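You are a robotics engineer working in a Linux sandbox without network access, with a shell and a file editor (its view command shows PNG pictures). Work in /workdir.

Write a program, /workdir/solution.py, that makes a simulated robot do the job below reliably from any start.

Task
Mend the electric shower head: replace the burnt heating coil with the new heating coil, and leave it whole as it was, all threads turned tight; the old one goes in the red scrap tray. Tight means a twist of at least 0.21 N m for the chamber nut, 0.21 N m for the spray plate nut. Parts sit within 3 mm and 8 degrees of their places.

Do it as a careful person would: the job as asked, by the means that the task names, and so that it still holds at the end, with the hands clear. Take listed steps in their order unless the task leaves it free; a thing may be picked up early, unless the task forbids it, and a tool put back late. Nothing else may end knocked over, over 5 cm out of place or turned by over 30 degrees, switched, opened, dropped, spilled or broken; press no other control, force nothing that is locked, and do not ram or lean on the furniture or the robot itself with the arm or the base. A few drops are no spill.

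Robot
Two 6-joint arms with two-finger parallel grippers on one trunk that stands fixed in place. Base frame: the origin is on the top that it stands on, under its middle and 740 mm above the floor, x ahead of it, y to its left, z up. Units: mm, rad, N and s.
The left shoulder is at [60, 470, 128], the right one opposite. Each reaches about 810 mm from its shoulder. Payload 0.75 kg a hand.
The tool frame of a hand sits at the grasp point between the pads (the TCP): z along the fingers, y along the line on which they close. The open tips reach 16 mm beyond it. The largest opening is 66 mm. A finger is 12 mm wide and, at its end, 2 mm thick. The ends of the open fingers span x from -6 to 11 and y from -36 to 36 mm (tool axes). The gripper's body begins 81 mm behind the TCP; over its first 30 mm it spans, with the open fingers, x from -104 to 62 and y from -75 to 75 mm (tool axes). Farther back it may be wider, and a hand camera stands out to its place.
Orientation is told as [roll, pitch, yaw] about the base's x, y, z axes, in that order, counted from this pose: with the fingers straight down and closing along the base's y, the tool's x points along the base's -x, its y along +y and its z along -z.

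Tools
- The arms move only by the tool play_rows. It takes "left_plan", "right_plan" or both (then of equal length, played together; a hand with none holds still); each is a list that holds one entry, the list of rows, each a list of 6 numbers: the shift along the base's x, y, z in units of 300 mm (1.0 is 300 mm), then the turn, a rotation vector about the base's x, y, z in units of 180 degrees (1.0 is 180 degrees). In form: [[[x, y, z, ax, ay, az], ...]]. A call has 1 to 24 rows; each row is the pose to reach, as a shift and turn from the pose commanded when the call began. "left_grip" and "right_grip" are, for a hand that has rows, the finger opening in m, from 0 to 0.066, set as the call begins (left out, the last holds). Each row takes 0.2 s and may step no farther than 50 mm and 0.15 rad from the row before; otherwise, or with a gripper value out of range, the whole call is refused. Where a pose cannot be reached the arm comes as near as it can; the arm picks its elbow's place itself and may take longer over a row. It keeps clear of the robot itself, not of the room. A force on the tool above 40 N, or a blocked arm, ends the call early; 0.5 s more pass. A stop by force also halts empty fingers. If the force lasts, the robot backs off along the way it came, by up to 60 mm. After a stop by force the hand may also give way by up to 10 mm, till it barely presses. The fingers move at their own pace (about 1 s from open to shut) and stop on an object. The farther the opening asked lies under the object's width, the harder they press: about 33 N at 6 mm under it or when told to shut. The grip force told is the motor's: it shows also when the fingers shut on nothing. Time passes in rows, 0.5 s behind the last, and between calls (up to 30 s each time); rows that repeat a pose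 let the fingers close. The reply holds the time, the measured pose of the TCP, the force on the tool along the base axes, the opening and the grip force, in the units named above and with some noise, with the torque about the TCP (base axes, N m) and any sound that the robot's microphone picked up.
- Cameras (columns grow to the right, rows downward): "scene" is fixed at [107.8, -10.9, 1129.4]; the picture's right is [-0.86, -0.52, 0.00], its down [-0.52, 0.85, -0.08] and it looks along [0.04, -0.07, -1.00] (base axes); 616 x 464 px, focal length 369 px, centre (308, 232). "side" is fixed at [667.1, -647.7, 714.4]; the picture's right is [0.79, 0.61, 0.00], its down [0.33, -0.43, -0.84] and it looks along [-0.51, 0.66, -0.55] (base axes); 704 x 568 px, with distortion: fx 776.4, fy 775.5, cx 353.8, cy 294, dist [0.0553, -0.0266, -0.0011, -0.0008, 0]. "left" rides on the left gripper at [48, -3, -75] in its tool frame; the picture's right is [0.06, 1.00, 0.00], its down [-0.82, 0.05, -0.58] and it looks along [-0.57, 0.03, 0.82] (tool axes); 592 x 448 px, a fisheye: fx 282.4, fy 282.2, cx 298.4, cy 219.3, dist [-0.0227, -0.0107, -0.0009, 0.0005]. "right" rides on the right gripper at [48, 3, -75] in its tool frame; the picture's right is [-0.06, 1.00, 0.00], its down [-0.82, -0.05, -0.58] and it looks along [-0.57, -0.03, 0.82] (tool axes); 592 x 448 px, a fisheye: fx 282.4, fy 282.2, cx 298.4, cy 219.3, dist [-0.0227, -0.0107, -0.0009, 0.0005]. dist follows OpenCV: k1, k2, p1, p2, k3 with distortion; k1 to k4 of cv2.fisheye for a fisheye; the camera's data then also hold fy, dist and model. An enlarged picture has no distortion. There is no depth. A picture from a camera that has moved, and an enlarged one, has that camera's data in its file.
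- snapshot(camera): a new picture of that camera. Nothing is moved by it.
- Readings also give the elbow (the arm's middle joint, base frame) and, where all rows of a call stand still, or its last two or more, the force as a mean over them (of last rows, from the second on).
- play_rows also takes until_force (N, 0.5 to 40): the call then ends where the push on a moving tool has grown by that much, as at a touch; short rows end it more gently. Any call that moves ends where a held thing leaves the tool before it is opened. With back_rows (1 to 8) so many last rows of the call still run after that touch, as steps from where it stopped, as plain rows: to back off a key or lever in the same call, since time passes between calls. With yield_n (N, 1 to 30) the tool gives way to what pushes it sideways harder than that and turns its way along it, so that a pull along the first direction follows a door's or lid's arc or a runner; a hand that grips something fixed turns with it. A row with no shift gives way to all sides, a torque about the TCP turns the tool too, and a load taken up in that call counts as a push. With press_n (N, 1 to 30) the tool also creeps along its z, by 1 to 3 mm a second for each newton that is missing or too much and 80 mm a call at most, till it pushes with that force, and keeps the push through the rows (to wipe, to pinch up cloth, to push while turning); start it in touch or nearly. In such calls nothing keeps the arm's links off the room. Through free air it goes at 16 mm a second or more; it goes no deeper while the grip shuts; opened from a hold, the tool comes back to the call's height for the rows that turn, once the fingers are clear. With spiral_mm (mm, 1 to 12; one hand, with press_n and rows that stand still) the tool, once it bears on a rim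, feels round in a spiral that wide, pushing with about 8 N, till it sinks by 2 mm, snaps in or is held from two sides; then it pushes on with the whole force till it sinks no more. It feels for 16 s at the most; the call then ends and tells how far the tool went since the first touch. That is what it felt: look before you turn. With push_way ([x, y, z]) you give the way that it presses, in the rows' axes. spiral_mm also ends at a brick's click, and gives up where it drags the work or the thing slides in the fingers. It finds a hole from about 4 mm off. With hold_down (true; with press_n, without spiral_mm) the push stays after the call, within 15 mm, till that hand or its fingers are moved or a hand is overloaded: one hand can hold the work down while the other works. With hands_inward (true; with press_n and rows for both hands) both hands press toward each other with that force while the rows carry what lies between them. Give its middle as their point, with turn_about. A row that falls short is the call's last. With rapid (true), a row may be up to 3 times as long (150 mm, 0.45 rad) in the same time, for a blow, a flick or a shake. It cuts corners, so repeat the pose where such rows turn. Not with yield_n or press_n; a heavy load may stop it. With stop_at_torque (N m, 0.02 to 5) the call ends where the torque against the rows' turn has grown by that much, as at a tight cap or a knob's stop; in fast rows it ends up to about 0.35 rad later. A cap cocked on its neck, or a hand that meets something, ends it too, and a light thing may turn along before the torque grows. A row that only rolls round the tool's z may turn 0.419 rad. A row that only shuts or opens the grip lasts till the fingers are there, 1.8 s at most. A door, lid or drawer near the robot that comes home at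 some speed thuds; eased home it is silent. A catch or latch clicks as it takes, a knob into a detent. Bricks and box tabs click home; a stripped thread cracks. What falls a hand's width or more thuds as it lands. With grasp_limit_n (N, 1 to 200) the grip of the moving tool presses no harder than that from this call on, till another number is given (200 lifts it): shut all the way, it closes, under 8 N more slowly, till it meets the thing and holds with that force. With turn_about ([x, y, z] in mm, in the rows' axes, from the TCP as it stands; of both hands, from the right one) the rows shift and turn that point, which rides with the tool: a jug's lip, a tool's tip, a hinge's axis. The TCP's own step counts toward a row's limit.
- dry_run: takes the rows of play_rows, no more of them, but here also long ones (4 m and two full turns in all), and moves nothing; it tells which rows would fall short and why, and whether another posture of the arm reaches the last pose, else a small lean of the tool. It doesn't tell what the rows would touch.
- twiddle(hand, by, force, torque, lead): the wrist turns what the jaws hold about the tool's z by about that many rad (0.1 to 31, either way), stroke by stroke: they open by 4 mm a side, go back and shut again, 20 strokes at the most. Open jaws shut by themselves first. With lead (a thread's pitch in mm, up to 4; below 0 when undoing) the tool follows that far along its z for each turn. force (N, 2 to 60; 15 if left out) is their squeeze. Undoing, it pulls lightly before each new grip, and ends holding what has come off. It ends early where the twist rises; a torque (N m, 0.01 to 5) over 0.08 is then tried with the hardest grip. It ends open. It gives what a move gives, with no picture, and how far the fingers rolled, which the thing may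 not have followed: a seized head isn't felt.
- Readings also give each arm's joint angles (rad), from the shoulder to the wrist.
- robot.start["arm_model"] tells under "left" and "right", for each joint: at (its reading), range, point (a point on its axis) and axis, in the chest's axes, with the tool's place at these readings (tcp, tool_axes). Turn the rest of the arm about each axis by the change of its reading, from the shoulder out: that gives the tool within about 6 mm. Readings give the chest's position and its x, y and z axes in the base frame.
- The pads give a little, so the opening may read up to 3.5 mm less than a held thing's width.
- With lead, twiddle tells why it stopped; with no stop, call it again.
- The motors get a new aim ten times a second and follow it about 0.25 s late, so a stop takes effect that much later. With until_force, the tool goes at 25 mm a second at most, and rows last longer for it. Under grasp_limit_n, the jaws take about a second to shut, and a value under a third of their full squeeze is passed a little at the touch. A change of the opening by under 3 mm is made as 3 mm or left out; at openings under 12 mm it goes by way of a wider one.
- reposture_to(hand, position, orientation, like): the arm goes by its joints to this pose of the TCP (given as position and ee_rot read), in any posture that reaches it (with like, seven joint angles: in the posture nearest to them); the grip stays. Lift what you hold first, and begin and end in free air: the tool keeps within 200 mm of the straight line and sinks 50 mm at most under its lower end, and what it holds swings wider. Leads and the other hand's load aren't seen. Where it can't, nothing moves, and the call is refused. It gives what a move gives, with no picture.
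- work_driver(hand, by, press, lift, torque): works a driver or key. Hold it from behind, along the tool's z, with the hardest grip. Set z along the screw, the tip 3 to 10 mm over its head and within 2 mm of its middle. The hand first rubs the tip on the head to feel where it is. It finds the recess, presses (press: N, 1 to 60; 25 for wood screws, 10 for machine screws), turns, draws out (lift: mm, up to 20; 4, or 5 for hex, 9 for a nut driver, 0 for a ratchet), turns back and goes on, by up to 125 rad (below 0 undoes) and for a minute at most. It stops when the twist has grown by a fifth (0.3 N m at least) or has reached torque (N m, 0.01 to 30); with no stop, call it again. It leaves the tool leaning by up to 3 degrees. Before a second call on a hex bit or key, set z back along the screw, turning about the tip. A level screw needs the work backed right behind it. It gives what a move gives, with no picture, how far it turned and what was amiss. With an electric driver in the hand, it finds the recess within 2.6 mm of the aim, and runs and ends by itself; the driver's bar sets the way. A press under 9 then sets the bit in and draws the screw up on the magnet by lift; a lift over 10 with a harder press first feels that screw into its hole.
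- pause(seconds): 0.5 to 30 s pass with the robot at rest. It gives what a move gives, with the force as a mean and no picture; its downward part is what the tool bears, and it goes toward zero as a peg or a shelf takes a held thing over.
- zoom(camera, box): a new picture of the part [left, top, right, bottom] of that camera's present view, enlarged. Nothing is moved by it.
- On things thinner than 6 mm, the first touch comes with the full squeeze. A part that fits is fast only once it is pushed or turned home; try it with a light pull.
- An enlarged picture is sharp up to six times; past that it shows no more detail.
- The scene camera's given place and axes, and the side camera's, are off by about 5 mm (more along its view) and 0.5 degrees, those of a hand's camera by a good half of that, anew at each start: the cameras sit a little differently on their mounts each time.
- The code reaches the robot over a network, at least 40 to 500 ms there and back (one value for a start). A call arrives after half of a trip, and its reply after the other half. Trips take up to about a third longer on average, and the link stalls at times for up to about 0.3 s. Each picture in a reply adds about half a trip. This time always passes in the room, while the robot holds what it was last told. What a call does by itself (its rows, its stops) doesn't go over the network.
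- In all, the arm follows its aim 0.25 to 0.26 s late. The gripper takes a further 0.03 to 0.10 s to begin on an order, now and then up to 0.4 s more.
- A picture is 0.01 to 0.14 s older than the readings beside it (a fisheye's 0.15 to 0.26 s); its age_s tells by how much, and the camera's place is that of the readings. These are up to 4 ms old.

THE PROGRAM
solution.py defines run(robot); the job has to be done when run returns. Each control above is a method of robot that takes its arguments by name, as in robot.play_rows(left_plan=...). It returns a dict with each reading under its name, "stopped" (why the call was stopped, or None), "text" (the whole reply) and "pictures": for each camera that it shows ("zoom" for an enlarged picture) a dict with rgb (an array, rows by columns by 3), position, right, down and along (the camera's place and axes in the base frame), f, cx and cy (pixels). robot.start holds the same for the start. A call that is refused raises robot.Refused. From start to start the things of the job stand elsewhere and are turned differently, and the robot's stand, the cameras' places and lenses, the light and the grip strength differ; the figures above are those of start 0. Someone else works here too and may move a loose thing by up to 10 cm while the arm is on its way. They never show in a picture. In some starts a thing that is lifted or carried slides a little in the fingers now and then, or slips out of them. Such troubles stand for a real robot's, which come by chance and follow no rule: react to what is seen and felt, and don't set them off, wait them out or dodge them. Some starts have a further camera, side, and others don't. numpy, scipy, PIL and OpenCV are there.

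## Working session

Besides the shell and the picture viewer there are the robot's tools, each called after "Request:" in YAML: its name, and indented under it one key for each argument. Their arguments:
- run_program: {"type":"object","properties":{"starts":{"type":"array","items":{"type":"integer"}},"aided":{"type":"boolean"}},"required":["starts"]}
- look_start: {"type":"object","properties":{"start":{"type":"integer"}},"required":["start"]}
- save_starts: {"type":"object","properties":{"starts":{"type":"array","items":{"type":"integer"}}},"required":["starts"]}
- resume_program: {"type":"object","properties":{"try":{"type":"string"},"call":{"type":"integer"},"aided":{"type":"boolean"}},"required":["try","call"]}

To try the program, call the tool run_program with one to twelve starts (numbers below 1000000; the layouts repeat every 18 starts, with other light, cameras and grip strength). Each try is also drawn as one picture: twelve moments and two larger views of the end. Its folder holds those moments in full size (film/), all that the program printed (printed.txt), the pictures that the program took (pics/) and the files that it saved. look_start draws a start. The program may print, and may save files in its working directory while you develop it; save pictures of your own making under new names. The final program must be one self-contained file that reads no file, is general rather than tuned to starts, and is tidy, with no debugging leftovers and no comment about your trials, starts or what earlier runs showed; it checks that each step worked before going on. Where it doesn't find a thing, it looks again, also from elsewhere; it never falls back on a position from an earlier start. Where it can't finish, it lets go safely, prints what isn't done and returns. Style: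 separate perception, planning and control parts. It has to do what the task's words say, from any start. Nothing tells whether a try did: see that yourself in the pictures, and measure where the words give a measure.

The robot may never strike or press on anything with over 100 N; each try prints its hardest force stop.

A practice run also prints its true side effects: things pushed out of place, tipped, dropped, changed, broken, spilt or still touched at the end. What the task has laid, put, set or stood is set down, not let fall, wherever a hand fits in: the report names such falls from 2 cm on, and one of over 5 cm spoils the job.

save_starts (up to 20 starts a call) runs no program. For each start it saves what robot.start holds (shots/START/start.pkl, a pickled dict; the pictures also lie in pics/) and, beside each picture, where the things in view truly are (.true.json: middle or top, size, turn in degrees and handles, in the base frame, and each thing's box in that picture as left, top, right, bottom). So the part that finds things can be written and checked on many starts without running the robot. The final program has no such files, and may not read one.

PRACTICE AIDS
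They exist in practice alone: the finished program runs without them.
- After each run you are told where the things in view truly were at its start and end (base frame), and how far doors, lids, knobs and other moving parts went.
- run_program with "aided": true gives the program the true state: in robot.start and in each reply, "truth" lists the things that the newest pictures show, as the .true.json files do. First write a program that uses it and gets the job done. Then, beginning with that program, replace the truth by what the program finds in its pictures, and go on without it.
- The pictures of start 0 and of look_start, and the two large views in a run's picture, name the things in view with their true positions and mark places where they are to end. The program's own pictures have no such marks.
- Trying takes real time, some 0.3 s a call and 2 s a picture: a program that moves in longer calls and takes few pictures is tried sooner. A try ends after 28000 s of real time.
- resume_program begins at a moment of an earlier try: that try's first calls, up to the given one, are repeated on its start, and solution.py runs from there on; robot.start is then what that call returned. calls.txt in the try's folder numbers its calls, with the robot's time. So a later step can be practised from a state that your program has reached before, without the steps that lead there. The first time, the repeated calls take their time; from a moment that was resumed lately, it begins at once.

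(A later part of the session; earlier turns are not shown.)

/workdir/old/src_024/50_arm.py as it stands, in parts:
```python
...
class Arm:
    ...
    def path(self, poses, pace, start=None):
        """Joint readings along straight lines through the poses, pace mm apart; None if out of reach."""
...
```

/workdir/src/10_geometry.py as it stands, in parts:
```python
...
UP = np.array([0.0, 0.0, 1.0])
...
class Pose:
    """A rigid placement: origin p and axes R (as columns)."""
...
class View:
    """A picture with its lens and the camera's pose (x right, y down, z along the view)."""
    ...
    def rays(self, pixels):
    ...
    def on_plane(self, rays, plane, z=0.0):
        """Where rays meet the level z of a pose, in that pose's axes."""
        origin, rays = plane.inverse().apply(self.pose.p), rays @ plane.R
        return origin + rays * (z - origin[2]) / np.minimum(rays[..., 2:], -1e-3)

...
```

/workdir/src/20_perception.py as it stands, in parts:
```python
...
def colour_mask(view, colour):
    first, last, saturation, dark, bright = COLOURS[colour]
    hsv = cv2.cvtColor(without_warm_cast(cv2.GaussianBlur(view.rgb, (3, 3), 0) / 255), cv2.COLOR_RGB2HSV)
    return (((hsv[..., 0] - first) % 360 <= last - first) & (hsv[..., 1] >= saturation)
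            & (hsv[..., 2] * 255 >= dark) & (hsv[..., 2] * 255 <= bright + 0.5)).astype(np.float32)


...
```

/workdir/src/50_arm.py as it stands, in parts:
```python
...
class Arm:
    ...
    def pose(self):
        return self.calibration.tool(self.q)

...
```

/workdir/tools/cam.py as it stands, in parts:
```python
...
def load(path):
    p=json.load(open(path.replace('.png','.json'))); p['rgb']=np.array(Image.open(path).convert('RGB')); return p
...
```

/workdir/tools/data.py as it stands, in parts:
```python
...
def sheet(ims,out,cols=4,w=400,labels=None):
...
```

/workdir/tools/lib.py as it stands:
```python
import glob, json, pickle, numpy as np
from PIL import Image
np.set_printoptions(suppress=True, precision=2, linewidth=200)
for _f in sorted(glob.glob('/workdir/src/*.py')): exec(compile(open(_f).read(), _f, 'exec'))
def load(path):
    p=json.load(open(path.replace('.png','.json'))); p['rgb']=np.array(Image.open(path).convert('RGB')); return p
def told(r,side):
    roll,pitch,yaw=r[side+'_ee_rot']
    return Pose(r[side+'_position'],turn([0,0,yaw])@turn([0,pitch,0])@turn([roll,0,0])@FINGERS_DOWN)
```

Request:
run_program:
  starts: [53,60,61,62,63,64,65,66,67,68,69,70]
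  aided: false

```text
start 53: the program ran to its end; ended at 2005 s after 927 calls; force stops 0; side effects: none; picture: runs/047_start53/film.png
truly, at the start (base frame, mm): shower head body middle [202.0, 1.0, 64.0], turned 112.0 degrees; spreader bowl middle [223.0, 10.0, 74.0], turned 112.0 degrees; spray plate middle [223.0, 10.0, 103.0], turned 112.0 degrees; new heating coil middle [165.0, 170.0, 17.0], turned 132.0 degrees; spray plate nut middle [223.0, 10.0, 123.0], turned 112.0 degrees; scrap tray top [25.0, 286.0, 4.0], turned 81.0 degrees; spare coil board middle [215.0, 262.0, 5.0], turned 116.0 degrees; red scrap tray middle [25.0, 286.0, 13.0], turned 81.0 degrees
truly, at the end (base frame, mm): shower head body middle [200.0, 3.0, 64.0], turned 115.0 degrees; spreader bowl middle [221.0, 14.0, 74.0], turned 115.0 degrees; spray plate middle [222.0, 13.0, 103.0], turned -22.0 degrees; new heating coil middle [221.0, 13.0, 45.0], turned 130.0 degrees; spray plate nut middle [221.0, 13.0, 123.0], turned -170.0 degrees; burnt heating coil middle [15.0, 277.0, 24.0], turned -12.0 degrees; scrap tray top [25.0, 286.0, 4.0], turned 81.0 degrees; spare coil board middle [215.0, 262.0, 5.0], turned 116.0 degrees
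The chamber nut is tight: 0.44 N m.
While trying to put the spreader bowl back: the spreader bowl won't go on the stud
The spray plate nut is tight: 0.31 N m.
The shower head is mended.

start 60: the program ran to its end; ended at 1552 s after 811 calls; force stops 0; side effects: none; picture: runs/047_start60/film.png
truly, at the start (base frame, mm): shower head body middle [178.0, -30.0, 64.0], turned -126.0 degrees; spreader bowl middle [159.0, -17.0, 74.0], turned -126.0 degrees; spray plate middle [159.0, -17.0, 103.0], turned -126.0 degrees; new heating coil middle [12.0, -241.0, 25.0], turned -90.0 degrees; spray plate nut middle [159.0, -17.0, 123.0], turned -126.0 degrees; scrap tray top [257.0, -274.0, 4.0], turned -104.0 degrees; red scrap tray middle [257.0, -274.0, 13.0], turned -104.0 degrees; spare coil board middle [76.0, -283.0, 5.0], turned -90.0 degrees; shower head leaflet middle [452.0, 75.0, 133.0], turned -91.0 degrees
truly, at the end (base frame, mm): shower head body middle [169.0, -28.0, 64.0], turned -127.0 degrees; heating chamber middle [151.0, -13.0, 47.0], turned 52.0 degrees; spreader bowl middle [150.0, -14.0, 74.0], turned -121.0 degrees; spray plate middle [151.0, -14.0, 103.0], turned -127.0 degrees; new heating coil middle [151.0, -14.0, 45.0], turned -69.0 degrees; spray plate nut middle [151.0, -14.0, 123.0], turned -84.0 degrees; burnt heating coil middle [256.0, -270.0, 24.0], turned 146.0 degrees; scrap tray top [257.0, -274.0, 4.0], turned -104.0 degrees; red scrap tray middle [257.0, -274.0, 13.0], turned -104.0 degrees; spare coil board middle [76.0, -283.0, 5.0], turned -90.0 degrees
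While trying to stand the new coil ready: the right hand has missed its grip
The chamber nut is tight: 0.48 N m.
While trying to put the spreader bowl back: the left hand was stopped: stopped in row 9 (left hand): the held thing left the tool; the commanded pose is now the measured one
The spray plate nut is tight: 0.40 N m.
The shower head is mended.

start 61: the program ran to its end; ended at 1577 s after 749 calls; force stops 0; side effects: none; picture: runs/047_start61/film.png
truly, at the start (base frame, mm): shower head body middle [203.0, 68.0, 64.0], turned 110.0 degrees; spreader bowl middle [225.0, 76.0, 74.0], turned 110.0 degrees; spray plate middle [225.0, 76.0, 103.0], turned 110.0 degrees; new heating coil middle [232.0, 254.0, 29.0], turned -76.0 degrees; spray plate nut middle [225.0, 76.0, 123.0], turned 110.0 degrees; scrap tray top [35.0, 303.0, 4.0], turned 90.0 degrees; spare coil board middle [187.0, 279.0, 5.0], turned 79.0 degrees; red scrap tray middle [35.0, 303.0, 13.0], turned 90.0 degrees
truly, at the end (base frame, mm): shower head body middle [211.0, 62.0, 64.0], turned 113.0 degrees; spreader bowl middle [232.0, 70.0, 74.0], turned 113.0 degrees; spray plate middle [233.0, 70.0, 103.0], turned 108.0 degrees; new heating coil middle [233.0, 71.0, 45.0], turned -4.0 degrees; spray plate nut middle [233.0, 71.0, 123.0], turned -173.0 degrees; burnt heating coil middle [31.0, 291.0, 24.0], turned -11.0 degrees; scrap tray top [35.0, 303.0, 4.0], turned 90.0 degrees; spare coil board middle [187.0, 279.0, 5.0], turned 79.0 degrees; red scrap tray middle [35.0, 303.0, 13.0], turned 90.0 degrees
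While trying to take off the spray plate: the right hand was stopped: stopped in row 7 (right hand): the held thing left the tool; the commanded pose is now the measured one
While trying to take off the spray plate: the right hand was stopped: stopped in row 6 (right hand): the held thing left the tool; the commanded pose is now the measured one
While trying to put the burnt coil in the scrap tray: the left hand was stopped: stopped in row 9 (left hand): the held thing left the tool; the commanded pose is now the measured one
While trying to put the chamber nut back: the right hand was stopped: stopped in row 4 (right hand): the held thing left the tool; the commanded pose is now the measured one
The chamber nut is tight: 0.35 N m.
The spray plate nut is tight: 0.35 N m.
The shower head is mended.

start 62: the program ran to its end; ended at 1527 s after 774 calls; force stops 0; side effects: none; picture: runs/047_start62/film.png
truly, at the start (base frame, mm): shower head body middle [177.0, 107.0, 64.0], turned -63.0 degrees; spreader bowl middle [157.0, 97.0, 74.0], turned -63.0 degrees; spray plate middle [157.0, 97.0, 103.0], turned -63.0 degrees; new heating coil middle [17.0, -149.0, 25.0], turned 35.0 degrees; spray plate nut middle [157.0, 97.0, 123.0], turned -63.0 degrees; scrap tray top [251.0, -237.0, 4.0], turned -81.0 degrees; shower head leaflet middle [460.0, 94.0, 133.0], turned -75.0 degrees; red scrap tray middle [251.0, -237.0, 13.0], turned -81.0 degrees; spare coil board middle [59.0, -224.0, 5.0], turned -111.0 degrees
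truly, at the end (base frame, mm): shower head body middle [180.0, 111.0, 64.0], turned -62.0 degrees; spreader bowl middle [160.0, 101.0, 74.0], turned -61.0 degrees; spray plate middle [160.0, 101.0, 103.0], turned -63.0 degrees; new heating coil middle [160.0, 100.0, 45.0], turned 101.0 degrees; spray plate nut middle [160.0, 100.0, 123.0], turned 4.0 degrees; burnt heating coil middle [250.0, -231.0, 24.0], turned 138.0 degrees; scrap tray top [251.0, -237.0, 4.0], turned -81.0 degrees; red scrap tray middle [251.0, -237.0, 13.0], turned -81.0 degrees
The chamber nut is tight: 0.45 N m.
The spray plate nut is tight: 0.34 N m.
The shower head is mended.

start 63: the program ran to its end; ended at 1572 s after 740 calls; force stops 0; side effects: none; picture: runs/047_start63/film.png
truly, at the start (base frame, mm): shower head body middle [189.0, 15.0, 64.0], turned -58.0 degrees; spreader bowl middle [170.0, 2.0, 74.0], turned -58.0 degrees; spray plate middle [170.0, 2.0, 103.0], turned -58.0 degrees; new heating coil middle [82.0, -212.0, 29.0], turned -77.0 degrees; spray plate nut middle [170.0, 2.0, 123.0], turned -58.0 degrees; scrap tray top [227.0, -216.0, 4.0], turned -118.0 degrees; shower head leaflet middle [452.0, 88.0, 133.0], turned -79.0 degrees; red scrap tray middle [227.0, -216.0, 13.0], turned -118.0 degrees; spare coil board middle [44.0, -208.0, 5.0], turned -72.0 degrees
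truly, at the end (base frame, mm): shower head body middle [190.0, 23.0, 64.0], turned -57.0 degrees; spreader bowl middle [171.0, 10.0, 74.0], turned -51.0 degrees; spray plate middle [170.0, 11.0, 103.0], turned -54.0 degrees; new heating coil middle [171.0, 10.0, 45.0], turned 50.0 degrees; spray plate nut middle [171.0, 10.0, 123.0], turned 5.0 degrees; burnt heating coil middle [224.0, -211.0, 24.0], turned 148.0 degrees; scrap tray top [226.0, -216.0, 4.0], turned -118.0 degrees; red scrap tray middle [226.0, -216.0, 13.0], turned -118.0 degrees
While trying to put the burnt coil in the scrap tray: the right hand was stopped: stopped in row 13 (right hand): the held thing left the tool; the commanded pose is now the measured one
The chamber nut is tight: 0.46 N m.
The spray plate nut is tight: 0.32 N m.
The shower head is mended.

start 64: the program ran to its end; ended at 1288 s after 658 calls; force stops 0; side effects: none; picture: runs/047_start64/film.png
truly, at the start (base frame, mm): shower head body middle [176.0, 40.0, 64.0], turned -64.0 degrees; spreader bowl middle [155.0, 30.0, 74.0], turned -64.0 degrees; spray plate middle [155.0, 30.0, 103.0], turned -64.0 degrees; new heating coil middle [41.0, -314.0, 29.0], turned 28.0 degrees; spray plate nut middle [155.0, 30.0, 123.0], turned -64.0 degrees; scrap tray top [215.0, -277.0, 4.0], turned -86.0 degrees; red scrap tray middle [215.0, -277.0, 13.0], turned -86.0 degrees; spare coil board middle [41.0, -261.0, 5.0], turned -101.0 degrees
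truly, at the end (base frame, mm): shower head body middle [177.0, 41.0, 64.0], turned -63.0 degrees; spreader bowl middle [157.0, 30.0, 74.0], turned -55.0 degrees; spray plate middle [156.0, 31.0, 103.0], turned 80.0 degrees; new heating coil middle [157.0, 31.0, 45.0], turned 133.0 degrees; spray plate nut middle [157.0, 31.0, 123.0], turned -51.0 degrees; burnt heating coil middle [212.0, -273.0, 24.0], turned 168.0 degrees; scrap tray top [215.0, -276.0, 4.0], turned -86.0 degrees; red scrap tray middle [215.0, -276.0, 13.0], turned -86.0 degrees
The chamber nut is tight: 0.38 N m.
The spray plate nut is tight: 0.34 N m.
The shower head is mended.

start 65: the program ran to its end; ended at 1381 s after 685 calls; force stops 0; side effects: none; picture: runs/047_start65/film.png
truly, at the start (base frame, mm): shower head body middle [160.0, 100.0, 64.0], turned -70.0 degrees; spreader bowl middle [138.0, 92.0, 74.0], turned -70.0 degrees; spray plate middle [138.0, 92.0, 103.0], turned -70.0 degrees; new heating coil middle [14.0, -250.0, 25.0], turned 84.0 degrees; spray plate nut middle [138.0, 92.0, 123.0], turned -70.0 degrees; scrap tray top [234.0, -221.0, 4.0], turned -64.0 degrees; shower head leaflet middle [449.0, 60.0, 133.0], turned -86.0 degrees; red scrap tray middle [234.0, -221.0, 13.0], turned -64.0 degrees; spare coil board middle [77.0, -266.0, 5.0], turned -108.0 degrees
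truly, at the end (base frame, mm): shower head body middle [159.0, 101.0, 64.0], turned -70.0 degrees; spreader bowl middle [138.0, 93.0, 74.0], turned -69.0 degrees; spray plate middle [138.0, 94.0, 103.0], turned -70.0 degrees; new heating coil middle [138.0, 93.0, 45.0], turned -179.0 degrees; spray plate nut middle [138.0, 93.0, 123.0], turned 3.0 degrees; burnt heating coil middle [231.0, -218.0, 24.0], turned 148.0 degrees; scrap tray top [234.0, -221.0, 4.0], turned -64.0 degrees; red scrap tray middle [234.0, -221.0, 13.0], turned -64.0 degrees; spare coil board middle [77.0, -266.0, 5.0], turned -108.0 degrees
The chamber nut is tight: 0.38 N m.
The spray plate nut is tight: 0.34 N m.
The shower head is mended.

start 66: the program ran to its end; ended at 1587 s after 805 calls; force stops 0; side effects: none; picture: runs/047_start66/film.png
truly, at the start (base frame, mm): shower head body middle [193.0, 19.0, 64.0], turned -124.0 degrees; spreader bowl middle [174.0, 32.0, 74.0], turned -124.0 degrees; spray plate middle [174.0, 32.0, 103.0], turned -124.0 degrees; new heating coil middle [20.0, -262.0, 29.0], turned 94.0 degrees; spray plate nut middle [174.0, 32.0, 123.0], turned -124.0 degrees; scrap tray top [267.0, -220.0, 4.0], turned -74.0 degrees; shower head leaflet middle [449.0, 47.0, 133.0], turned -91.0 degrees; red scrap tray middle [267.0, -220.0, 13.0], turned -74.0 degrees; spare coil board middle [13.0, -197.0, 5.0], turned -110.0 degrees
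truly, at the end (base frame, mm): shower head body middle [194.0, 21.0, 64.0], turned -124.0 degrees; spreader bowl middle [175.0, 34.0, 74.0], turned -123.0 degrees; spray plate middle [176.0, 33.0, 103.0], turned -171.0 degrees; new heating coil middle [175.0, 34.0, 45.0], turned 145.0 degrees; spray plate nut middle [175.0, 34.0, 123.0], turned -64.0 degrees; burnt heating coil middle [263.0, -217.0, 24.0], turned 142.0 degrees; scrap tray top [267.0, -220.0, 4.0], turned -74.0 degrees; red scrap tray middle [267.0, -220.0, 13.0], turned -74.0 degrees
While trying to take off the spray plate nut: the fingers have slid off the spray plate nut
While trying to take off the spray plate nut: the spray plate nut doesn't come off
While trying to take off the chamber nut: something is in the left hand's way
The chamber nut is tight: 0.50 N m.
The spray plate nut is tight: 0.32 N m.
The shower head is mended.

start 67: the program ran to its end; ended at 1306 s after 677 calls; force stops 0; side effects: none; picture: runs/047_start67/film.png
truly, at the start (base frame, mm): shower head body middle [190.0, 9.0, 64.0], turned 128.0 degrees; spreader bowl middle [208.0, 23.0, 74.0], turned 128.0 degrees; spray plate middle [208.0, 23.0, 103.0], turned 128.0 degrees; new heating coil middle [208.0, 249.0, 29.0], turned 141.0 degrees; spray plate nut middle [208.0, 23.0, 123.0], turned 128.0 degrees; scrap tray top [9.0, 274.0, 4.0], turned 83.0 degrees; spare coil board middle [237.0, 283.0, 5.0], turned 74.0 degrees; red scrap tray middle [9.0, 274.0, 13.0], turned 83.0 degrees
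truly, at the end (base frame, mm): shower head body middle [193.0, 8.0, 64.0], turned 128.0 degrees; spreader bowl middle [211.0, 22.0, 74.0], turned 129.0 degrees; spray plate middle [212.0, 22.0, 103.0], turned 161.0 degrees; new heating coil middle [211.0, 22.0, 45.0], turned -119.0 degrees; spray plate nut middle [211.0, 22.0, 123.0], turned -156.0 degrees; burnt heating coil middle [11.0, 264.0, 24.0], turned -16.0 degrees; scrap tray top [9.0, 274.0, 4.0], turned 83.0 degrees; spare coil board middle [237.0, 283.0, 5.0], turned 74.0 degrees
The chamber nut is tight: 0.36 N m.
The spray plate nut is tight: 0.30 N m.
The shower head is mended.

start 68: the program ran to its end; ended at 1638 s after 742 calls; force stops 0; side effects: none; picture: runs/047_start68/film.png
truly, at the start (base frame, mm): shower head body middle [74.0, 142.0, 64.0], turned -99.0 degrees; spreader bowl middle [52.0, 145.0, 74.0], turned -99.0 degrees; spray plate middle [52.0, 145.0, 103.0], turned -99.0 degrees; new heating coil middle [84.0, -239.0, 25.0], turned 96.0 degrees; spray plate nut middle [52.0, 145.0, 123.0], turned -99.0 degrees; scrap tray top [232.0, -218.0, 4.0], turned -85.0 degrees; shower head leaflet middle [414.0, 16.0, 133.0], turned -94.0 degrees; red scrap tray middle [232.0, -218.0, 13.0], turned -85.0 degrees
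truly, at the end (base frame, mm): shower head body middle [74.0, 138.0, 64.0], turned -98.0 degrees; spreader bowl middle [51.0, 141.0, 74.0], turned -94.0 degrees; spray plate middle [51.0, 142.0, 103.0], turned -141.0 degrees; spray plate nut middle [51.0, 141.0, 123.0], turned -6.0 degrees; burnt heating coil middle [227.0, -216.0, 24.0], turned 148.0 degrees; scrap tray top [232.0, -219.0, 4.0], turned -85.0 degrees; red scrap tray middle [232.0, -219.0, 13.0], turned -85.0 degrees
While trying to take off the spray plate: the left hand was stopped: stopped in row 7 (left hand): the held thing left the tool; the commanded pose is now the measured one
The chamber nut is tight: 0.46 N m.
The spray plate nut is tight: 0.30 N m.
The shower head is mended.

start 69: the program ran to its end; ended at 1537 s after 802 calls; force stops 0; side effects: none; picture: runs/047_start69/film.png
truly, at the start (base frame, mm): shower head body middle [165.0, 36.0, 64.0], turned -121.0 degrees; spreader bowl middle [146.0, 47.0, 74.0], turned -121.0 degrees; spray plate middle [146.0, 47.0, 103.0], turned -121.0 degrees; new heating coil middle [12.0, -178.0, 29.0], turned 39.0 degrees; spray plate nut middle [146.0, 47.0, 123.0], turned -121.0 degrees; scrap tray top [218.0, -235.0, 4.0], turned -93.0 degrees; shower head leaflet middle [422.0, 38.0, 133.0], turned -101.0 degrees; red scrap tray middle [218.0, -235.0, 13.0], turned -93.0 degrees; spare coil board middle [21.0, -215.0, 5.0], turned -73.0 degrees
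truly, at the end (base frame, mm): shower head body middle [164.0, 34.0, 64.0], turned -120.0 degrees; spreader bowl middle [144.0, 44.0, 74.0], turned -121.0 degrees; spray plate middle [144.0, 46.0, 103.0], turned -118.0 degrees; new heating coil middle [144.0, 45.0, 45.0], turned 87.0 degrees; spray plate nut middle [144.0, 45.0, 123.0], turned -48.0 degrees; burnt heating coil middle [214.0, -232.0, 24.0], turned 143.0 degrees; scrap tray top [218.0, -235.0, 4.0], turned -93.0 degrees; red scrap tray middle [218.0, -235.0, 13.0], turned -93.0 degrees
While trying to fit the new coil: the new coil isn't to be seen
The chamber nut is tight: 0.39 N m.
The spray plate nut is tight: 0.34 N m.
The shower head is mended.

start 70: the program ran to its end; ended at 1589 s after 733 calls; force stops 0; side effects: none; picture: runs/047_start70/film.png
truly, at the start (base frame, mm): shower head body middle [161.0, 33.0, 64.0], turned -44.0 degrees; spreader bowl middle [145.0, 16.0, 74.0], turned -44.0 degrees; spray plate middle [145.0, 16.0, 103.0], turned -44.0 degrees; new heating coil middle [26.0, -224.0, 29.0], turned -92.0 degrees; spray plate nut middle [145.0, 16.0, 123.0], turned -44.0 degrees; scrap tray top [228.0, -221.0, 4.0], turned -95.0 degrees; red scrap tray middle [228.0, -221.0, 13.0], turned -95.0 degrees; shower head leaflet middle [434.0, -51.0, 133.0], turned -100.0 degrees; spare coil board middle [19.0, -174.0, 5.0], turned -103.0 degrees
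truly, at the end (base frame, mm): shower head body middle [165.0, 32.0, 64.0], turned -45.0 degrees; spreader bowl middle [149.0, 15.0, 74.0], turned -39.0 degrees; spray plate middle [149.0, 15.0, 103.0], turned 22.0 degrees; new heating coil middle [148.0, 16.0, 45.0], turned 37.0 degrees; spray plate nut middle [148.0, 16.0, 123.0], turned 40.0 degrees; burnt heating coil middle [226.0, -220.0, 24.0], turned 146.0 degrees; scrap tray top [228.0, -221.0, 4.0], turned -95.0 degrees; red scrap tray middle [228.0, -221.0, 13.0], turned -95.0 degrees
The chamber nut is tight: 0.49 N m.
The spray plate nut is tight: 0.36 N m.
The shower head is mended.
```

```bash
cd /workdir; cat /tmp/ends.py; python3 /tmp/ends.py 047; cat runs/047_start68/printed.txt; ls runs/047_start68/film; cmp solution.py old/solution_047.py && echo same
```

```text
exec(open('/workdir/tools/data.py').read())
import sys
run=sys.argv[1]; ims=[];labs=[]
for f in sorted(glob.glob(f'/workdir/runs/{run}_start*/film.png')):
    im=np.array(Image.open(f).convert('RGB')); ims.append(im[600:1000,54:586]); labs.append(f.split('/')[-2])
sheet(ims,'/workdir/v/b.png',3,532,labs)
M=np.array(Image.open('/workdir/v/b.png')); print(M.shape)
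(1600, 1596, 3)
While trying to take off the spray plate: the left hand was stopped: stopped in row 7 (left hand): the held thing left the tool; the commanded pose is now the measured one
The chamber nut is tight: 0.46 N m.
The spray plate nut is tight: 0.30 N m.
The shower head is mended.
00_0s.png
01_39s.png
02_88s.png
03_147s.png
04_229s.png
05_365s.png
06_593s.png
07_739s.png
08_916s.png
09_1128s.png
10_1394s.png
11_1638s.png
same
```

View /workdir/v/b.png

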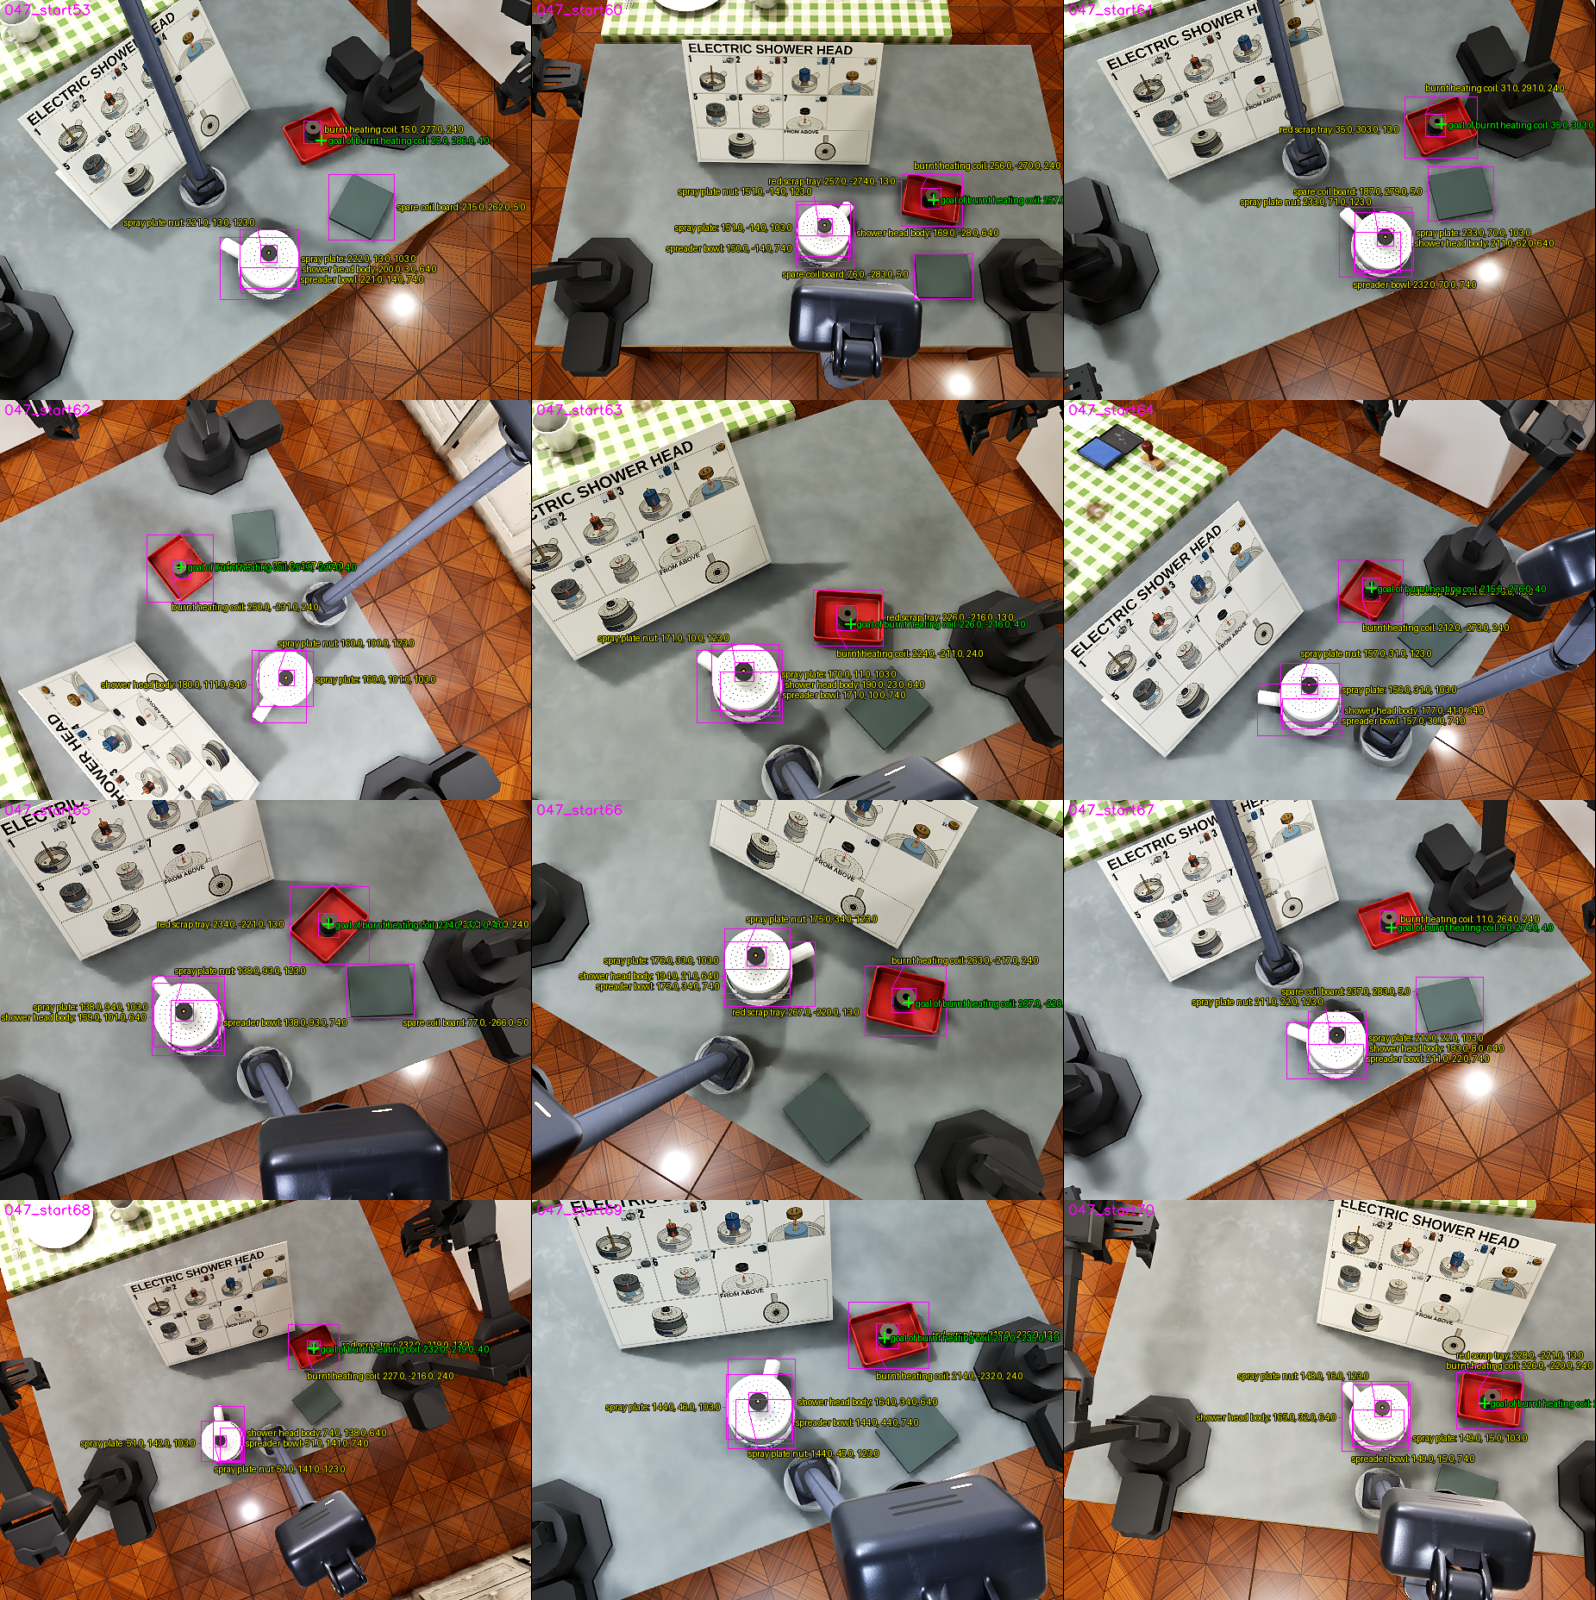

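View /workdir/runs/047_start68/film.png

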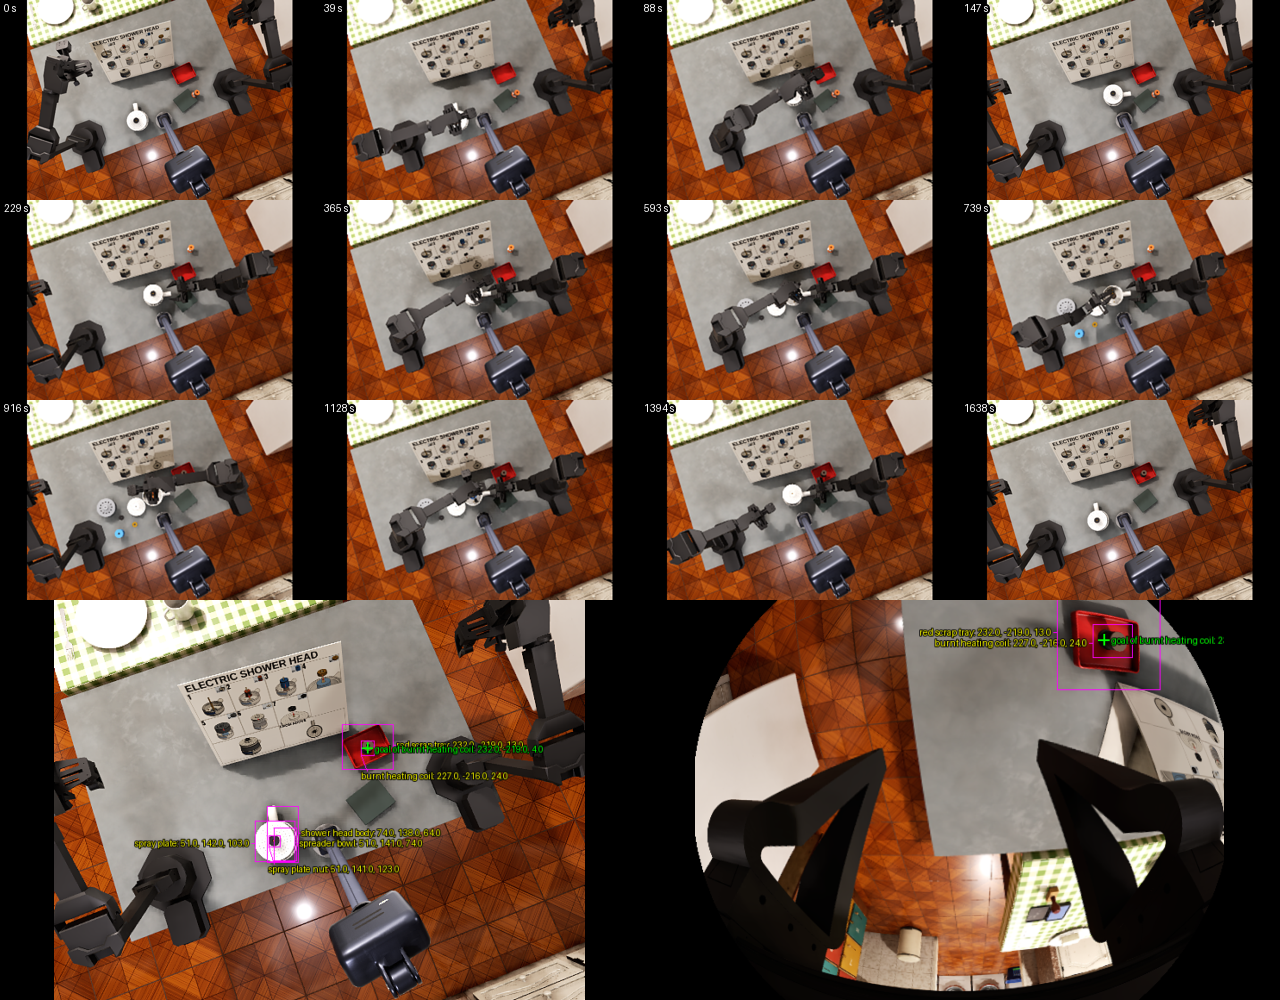

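```bash
cd /workdir; cat > /tmp/inner.py <<'E'
exec(open('/workdir/tools/data.py').read())
# for each run: the last close view down on the stud that shows the new coil on it, and the last with the chamber nut
ims=[];lab=[]
for d in sorted(glob.glob('/workdir/runs/047_*')):
    fs=sorted(glob.glob(d+'/pics/*_zoom.png'),key=lambda f:int(os.path.basename(f).split('_')[0]))
    best={}
    for f in fs[len(fs)//2:]:
        p=load(f); v=View(p)
        if v.pose.p[2]>900: continue
        c=v.on_plane(v.rays(np.array([[v.size[0]/2,v.size[1]/2]])),Pose(80*UP))[0]
        if not (130<c[0]<230 and abs(c[1])<45) or not 225<v.pose.p[2]<265: continue
        h,w=v.rgb.shape[:2]; mid=(slice(h//4,3*h//4),slice(w//4,3*w//4))
        o=colour_mask(v,'orange')[mid].mean(); b=colour_mask(v,'blue')[mid].mean()
        if o>0.12 and b<0.05: best['coil']=(f,v.rgb)
        if b>0.1: best['nut']=(f,v.rgb)
    for k in ('coil','nut'):
        f,im=best.get(k,('none',np.zeros((10,10,3),np.uint8))); ims.append(im); lab.append(d[-2:]+' '+k+' '+os.path.basename(f)[:4])
sheet(ims,'/workdir/v/a.png',6,250,lab)
E
python3 /tmp/inner.py; python3 - <<'E'
import json,glob
for f in glob.glob('/workdir/shots/0/pics/*scene.true.json'):
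    d=json.load(open(f)); print(d.keys())
    for t in d['things']: print(t)
E
```

```text
dict_keys(['time_s', 'things'])
{'name': 'shower head body', 'centre': [205.0, 53.0, 64.0], 'size': [120.0, 166.0, 128.0], 'yaw': 88.0, 'tilt': 0, 'foot_top_z': [0.0, 128.0], 'box': [256, 236, 296, 280]}
{'name': 'spreader bowl', 'centre': [228.0, 52.0, 74.0], 'size': [110.0, 110.0, 55.0], 'yaw': 88.0, 'tilt': 0, 'foot_top_z': [46.0, 101.0], 'box': [273, 242, 282, 273]}
{'name': 'spray plate', 'centre': [228.0, 52.0, 103.0], 'size': [110.0, 110.0, 26.0], 'yaw': 88.0, 'tilt': 0, 'foot_top_z': [90.0, 116.0], 'box': [241, 237, 281, 277]}
{'name': 'new heating coil', 'centre': [232.0, 243.0, 29.0], 'size': [38.0, 36.0, 40.0], 'yaw': 145.0, 'tilt': 0, 'foot_top_z': [9.0, 49.0], 'box': [221, 305, 236, 319]}
{'name': 'spray plate nut', 'centre': [228.0, 52.0, 123.0], 'size': [30.0, 29.0, 14.0], 'yaw': 88.0, 'tilt': 0, 'foot_top_z': [116.0, 130.0], 'box': [254, 251, 266, 262]}
{'name': 'scrap tray', 'top': [21.0, 266.0, 4.0], 'size': [124.0, 94.0], 'yaw': 100.0}
{'name': 'spare coil board', 'centre': [210.0, 250.0, 5.0], 'size': [120.0, 100.0, 9.0], 'yaw': 123.0, 'tilt': 0, 'foot_top_z': [0.0, 9.0], 'box': [218, 296, 252, 338]}
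{'name': 'red scrap tray', 'centre': [21.0, 266.0, 13.0], 'size': [130.0, 100.0, 25.0], 'yaw': 100.0, 'tilt': 0, 'foot_top_z': [0.0, 25.0], 'box': [263, 329, 309, 383]}
```

View /workdir/v/a.png

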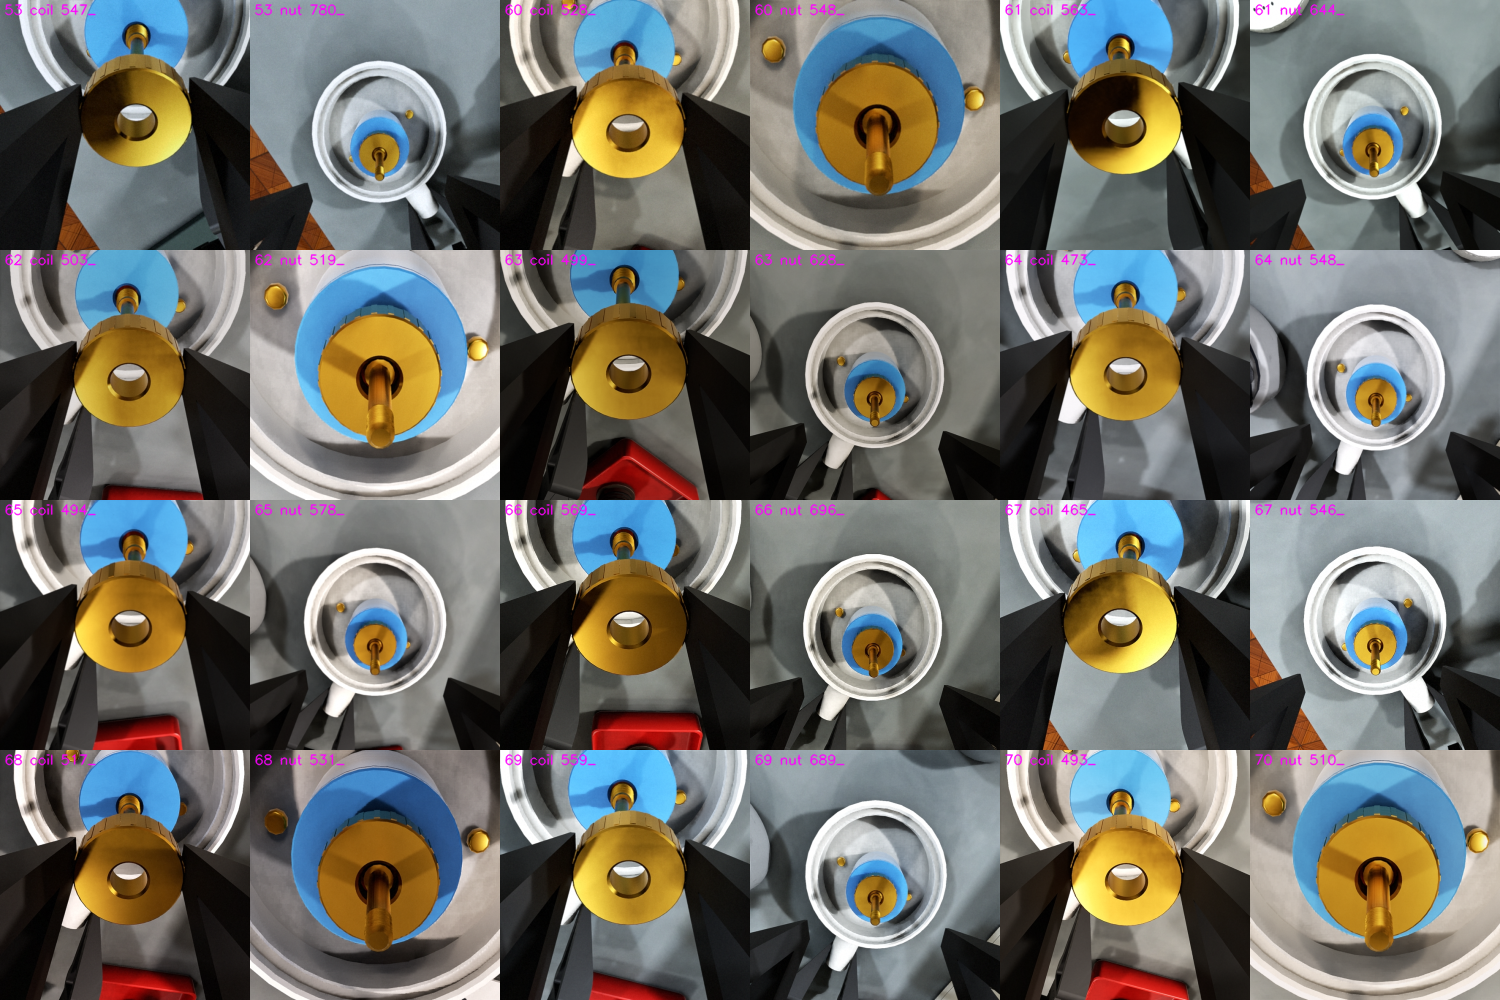

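```bash
cd /workdir && cmp solution.py old/solution_047.py && echo same && cat tools/ps.py && ls runs/047_start68/pics | grep png | wc -l && cat runs/047_start68/printed.txt | head -80
```

```text
same
# ps.py RUN first last [cols width]: sheet of a run's pictures by file number
import sys
exec(open('/workdir/tools/data.py').read())
run,a,b=sys.argv[1],int(sys.argv[2]),int(sys.argv[3]); cols=int(sys.argv[4]) if len(sys.argv)>4 else 6; w=int(sys.argv[5]) if len(sys.argv)>5 else 260
fs=[f for f in sorted(glob.glob(f'/workdir/runs/{run}/pics/*.png'),key=lambda f:int(os.path.basename(f).split('_')[0])) if a<=int(os.path.basename(f).split('_')[0])<=b]
P=[load(f) for f in fs]
sheet([p['rgb'] for p in P],'/workdir/v/a.png',cols,w,[os.path.basename(f).split('_')[0]+' %.0f %.0f %.0f'%tuple(p['position']) for f,p in zip(fs,P)])
107
While trying to take off the spray plate: the left hand was stopped: stopped in row 7 (left hand): the held thing left the tool; the commanded pose is now the measured one
The chamber nut is tight: 0.46 N m.
The spray plate nut is tight: 0.30 N m.
The shower head is mended.
```

```bash
cd /workdir && ls runs/047_start68/pics | grep png | tr '\n' ' '; echo; ls runs/047_start68; ls runs/047_start68/film
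```

```text
000_left.png 000_right.png 000_scene.png 000_side.png 006_scene.png 007_scene.png 011_left.png 015_left.png 020_left.png 024_left.png 027_left.png 029_left.png 032_left.png 035_zoom.png 036_left.png 038_zoom.png 039_left.png 042_zoom.png 061_zoom.png 062_left.png 069_right.png 073_right.png 078_right.png 081_right.png 084_right.png 086_right.png 089_right.png 095_scene.png 101_zoom.png 103_zoom.png 128_zoom.png 130_zoom.png 135_zoom.png 136_right.png 148_zoom.png 150_zoom.png 196_left.png 204_zoom.png 208_zoom.png 232_zoom.png 233_right.png 244_zoom.png 246_zoom.png 249_zoom.png 252_zoom.png 253_zoom.png 254_zoom.png 255_zoom.png 256_zoom.png 257_zoom.png 258_zoom.png 260_zoom.png 262_zoom.png 267_zoom.png 283_zoom.png 287_zoom.png 289_zoom.png 321_left.png 331_zoom.png 335_zoom.png 342_left.png 351_zoom.png 355_zoom.png 369_zoom.png 392_zoom.png 399_right.png 403_right.png 411_zoom.png 416_zoom.png 418_zoom.png 423_zoom.png 428_zoom.png 437_zoom.png 450_zoom.png 462_zoom.png 463_right.png 474_zoom.png 478_zoom.png 487_zoom.png 504_zoom.png 505_zoom.png 509_zoom.png 517_zoom.png 528_zoom.png 529_zoom.png 531_zoom.png 639_zoom.png 640_zoom.png 644_zoom.png 654_zoom.png 666_zoom.png 668_zoom.png 672_zoom.png 680_zoom.png 689_zoom.png 690_zoom.png 694_zoom.png 703_zoom.png 711_zoom.png 712_zoom.png 714_zoom.png 776_zoom.png 787_zoom.png 788_left.png 791_zoom.png 804_zoom.png 805_left.png 
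calls.txt
film
film.png
pics
printed.txt
solution.py
00_0s.png
01_39s.png
02_88s.png
03_147s.png
04_229s.png
05_365s.png
06_593s.png
07_739s.png
08_916s.png
09_1128s.png
10_1394s.png
11_1638s.png
```

```bash
cd /workdir && python3 tools/ps.py 047_start68 399 531 5 310
```

```text
(no output)
```

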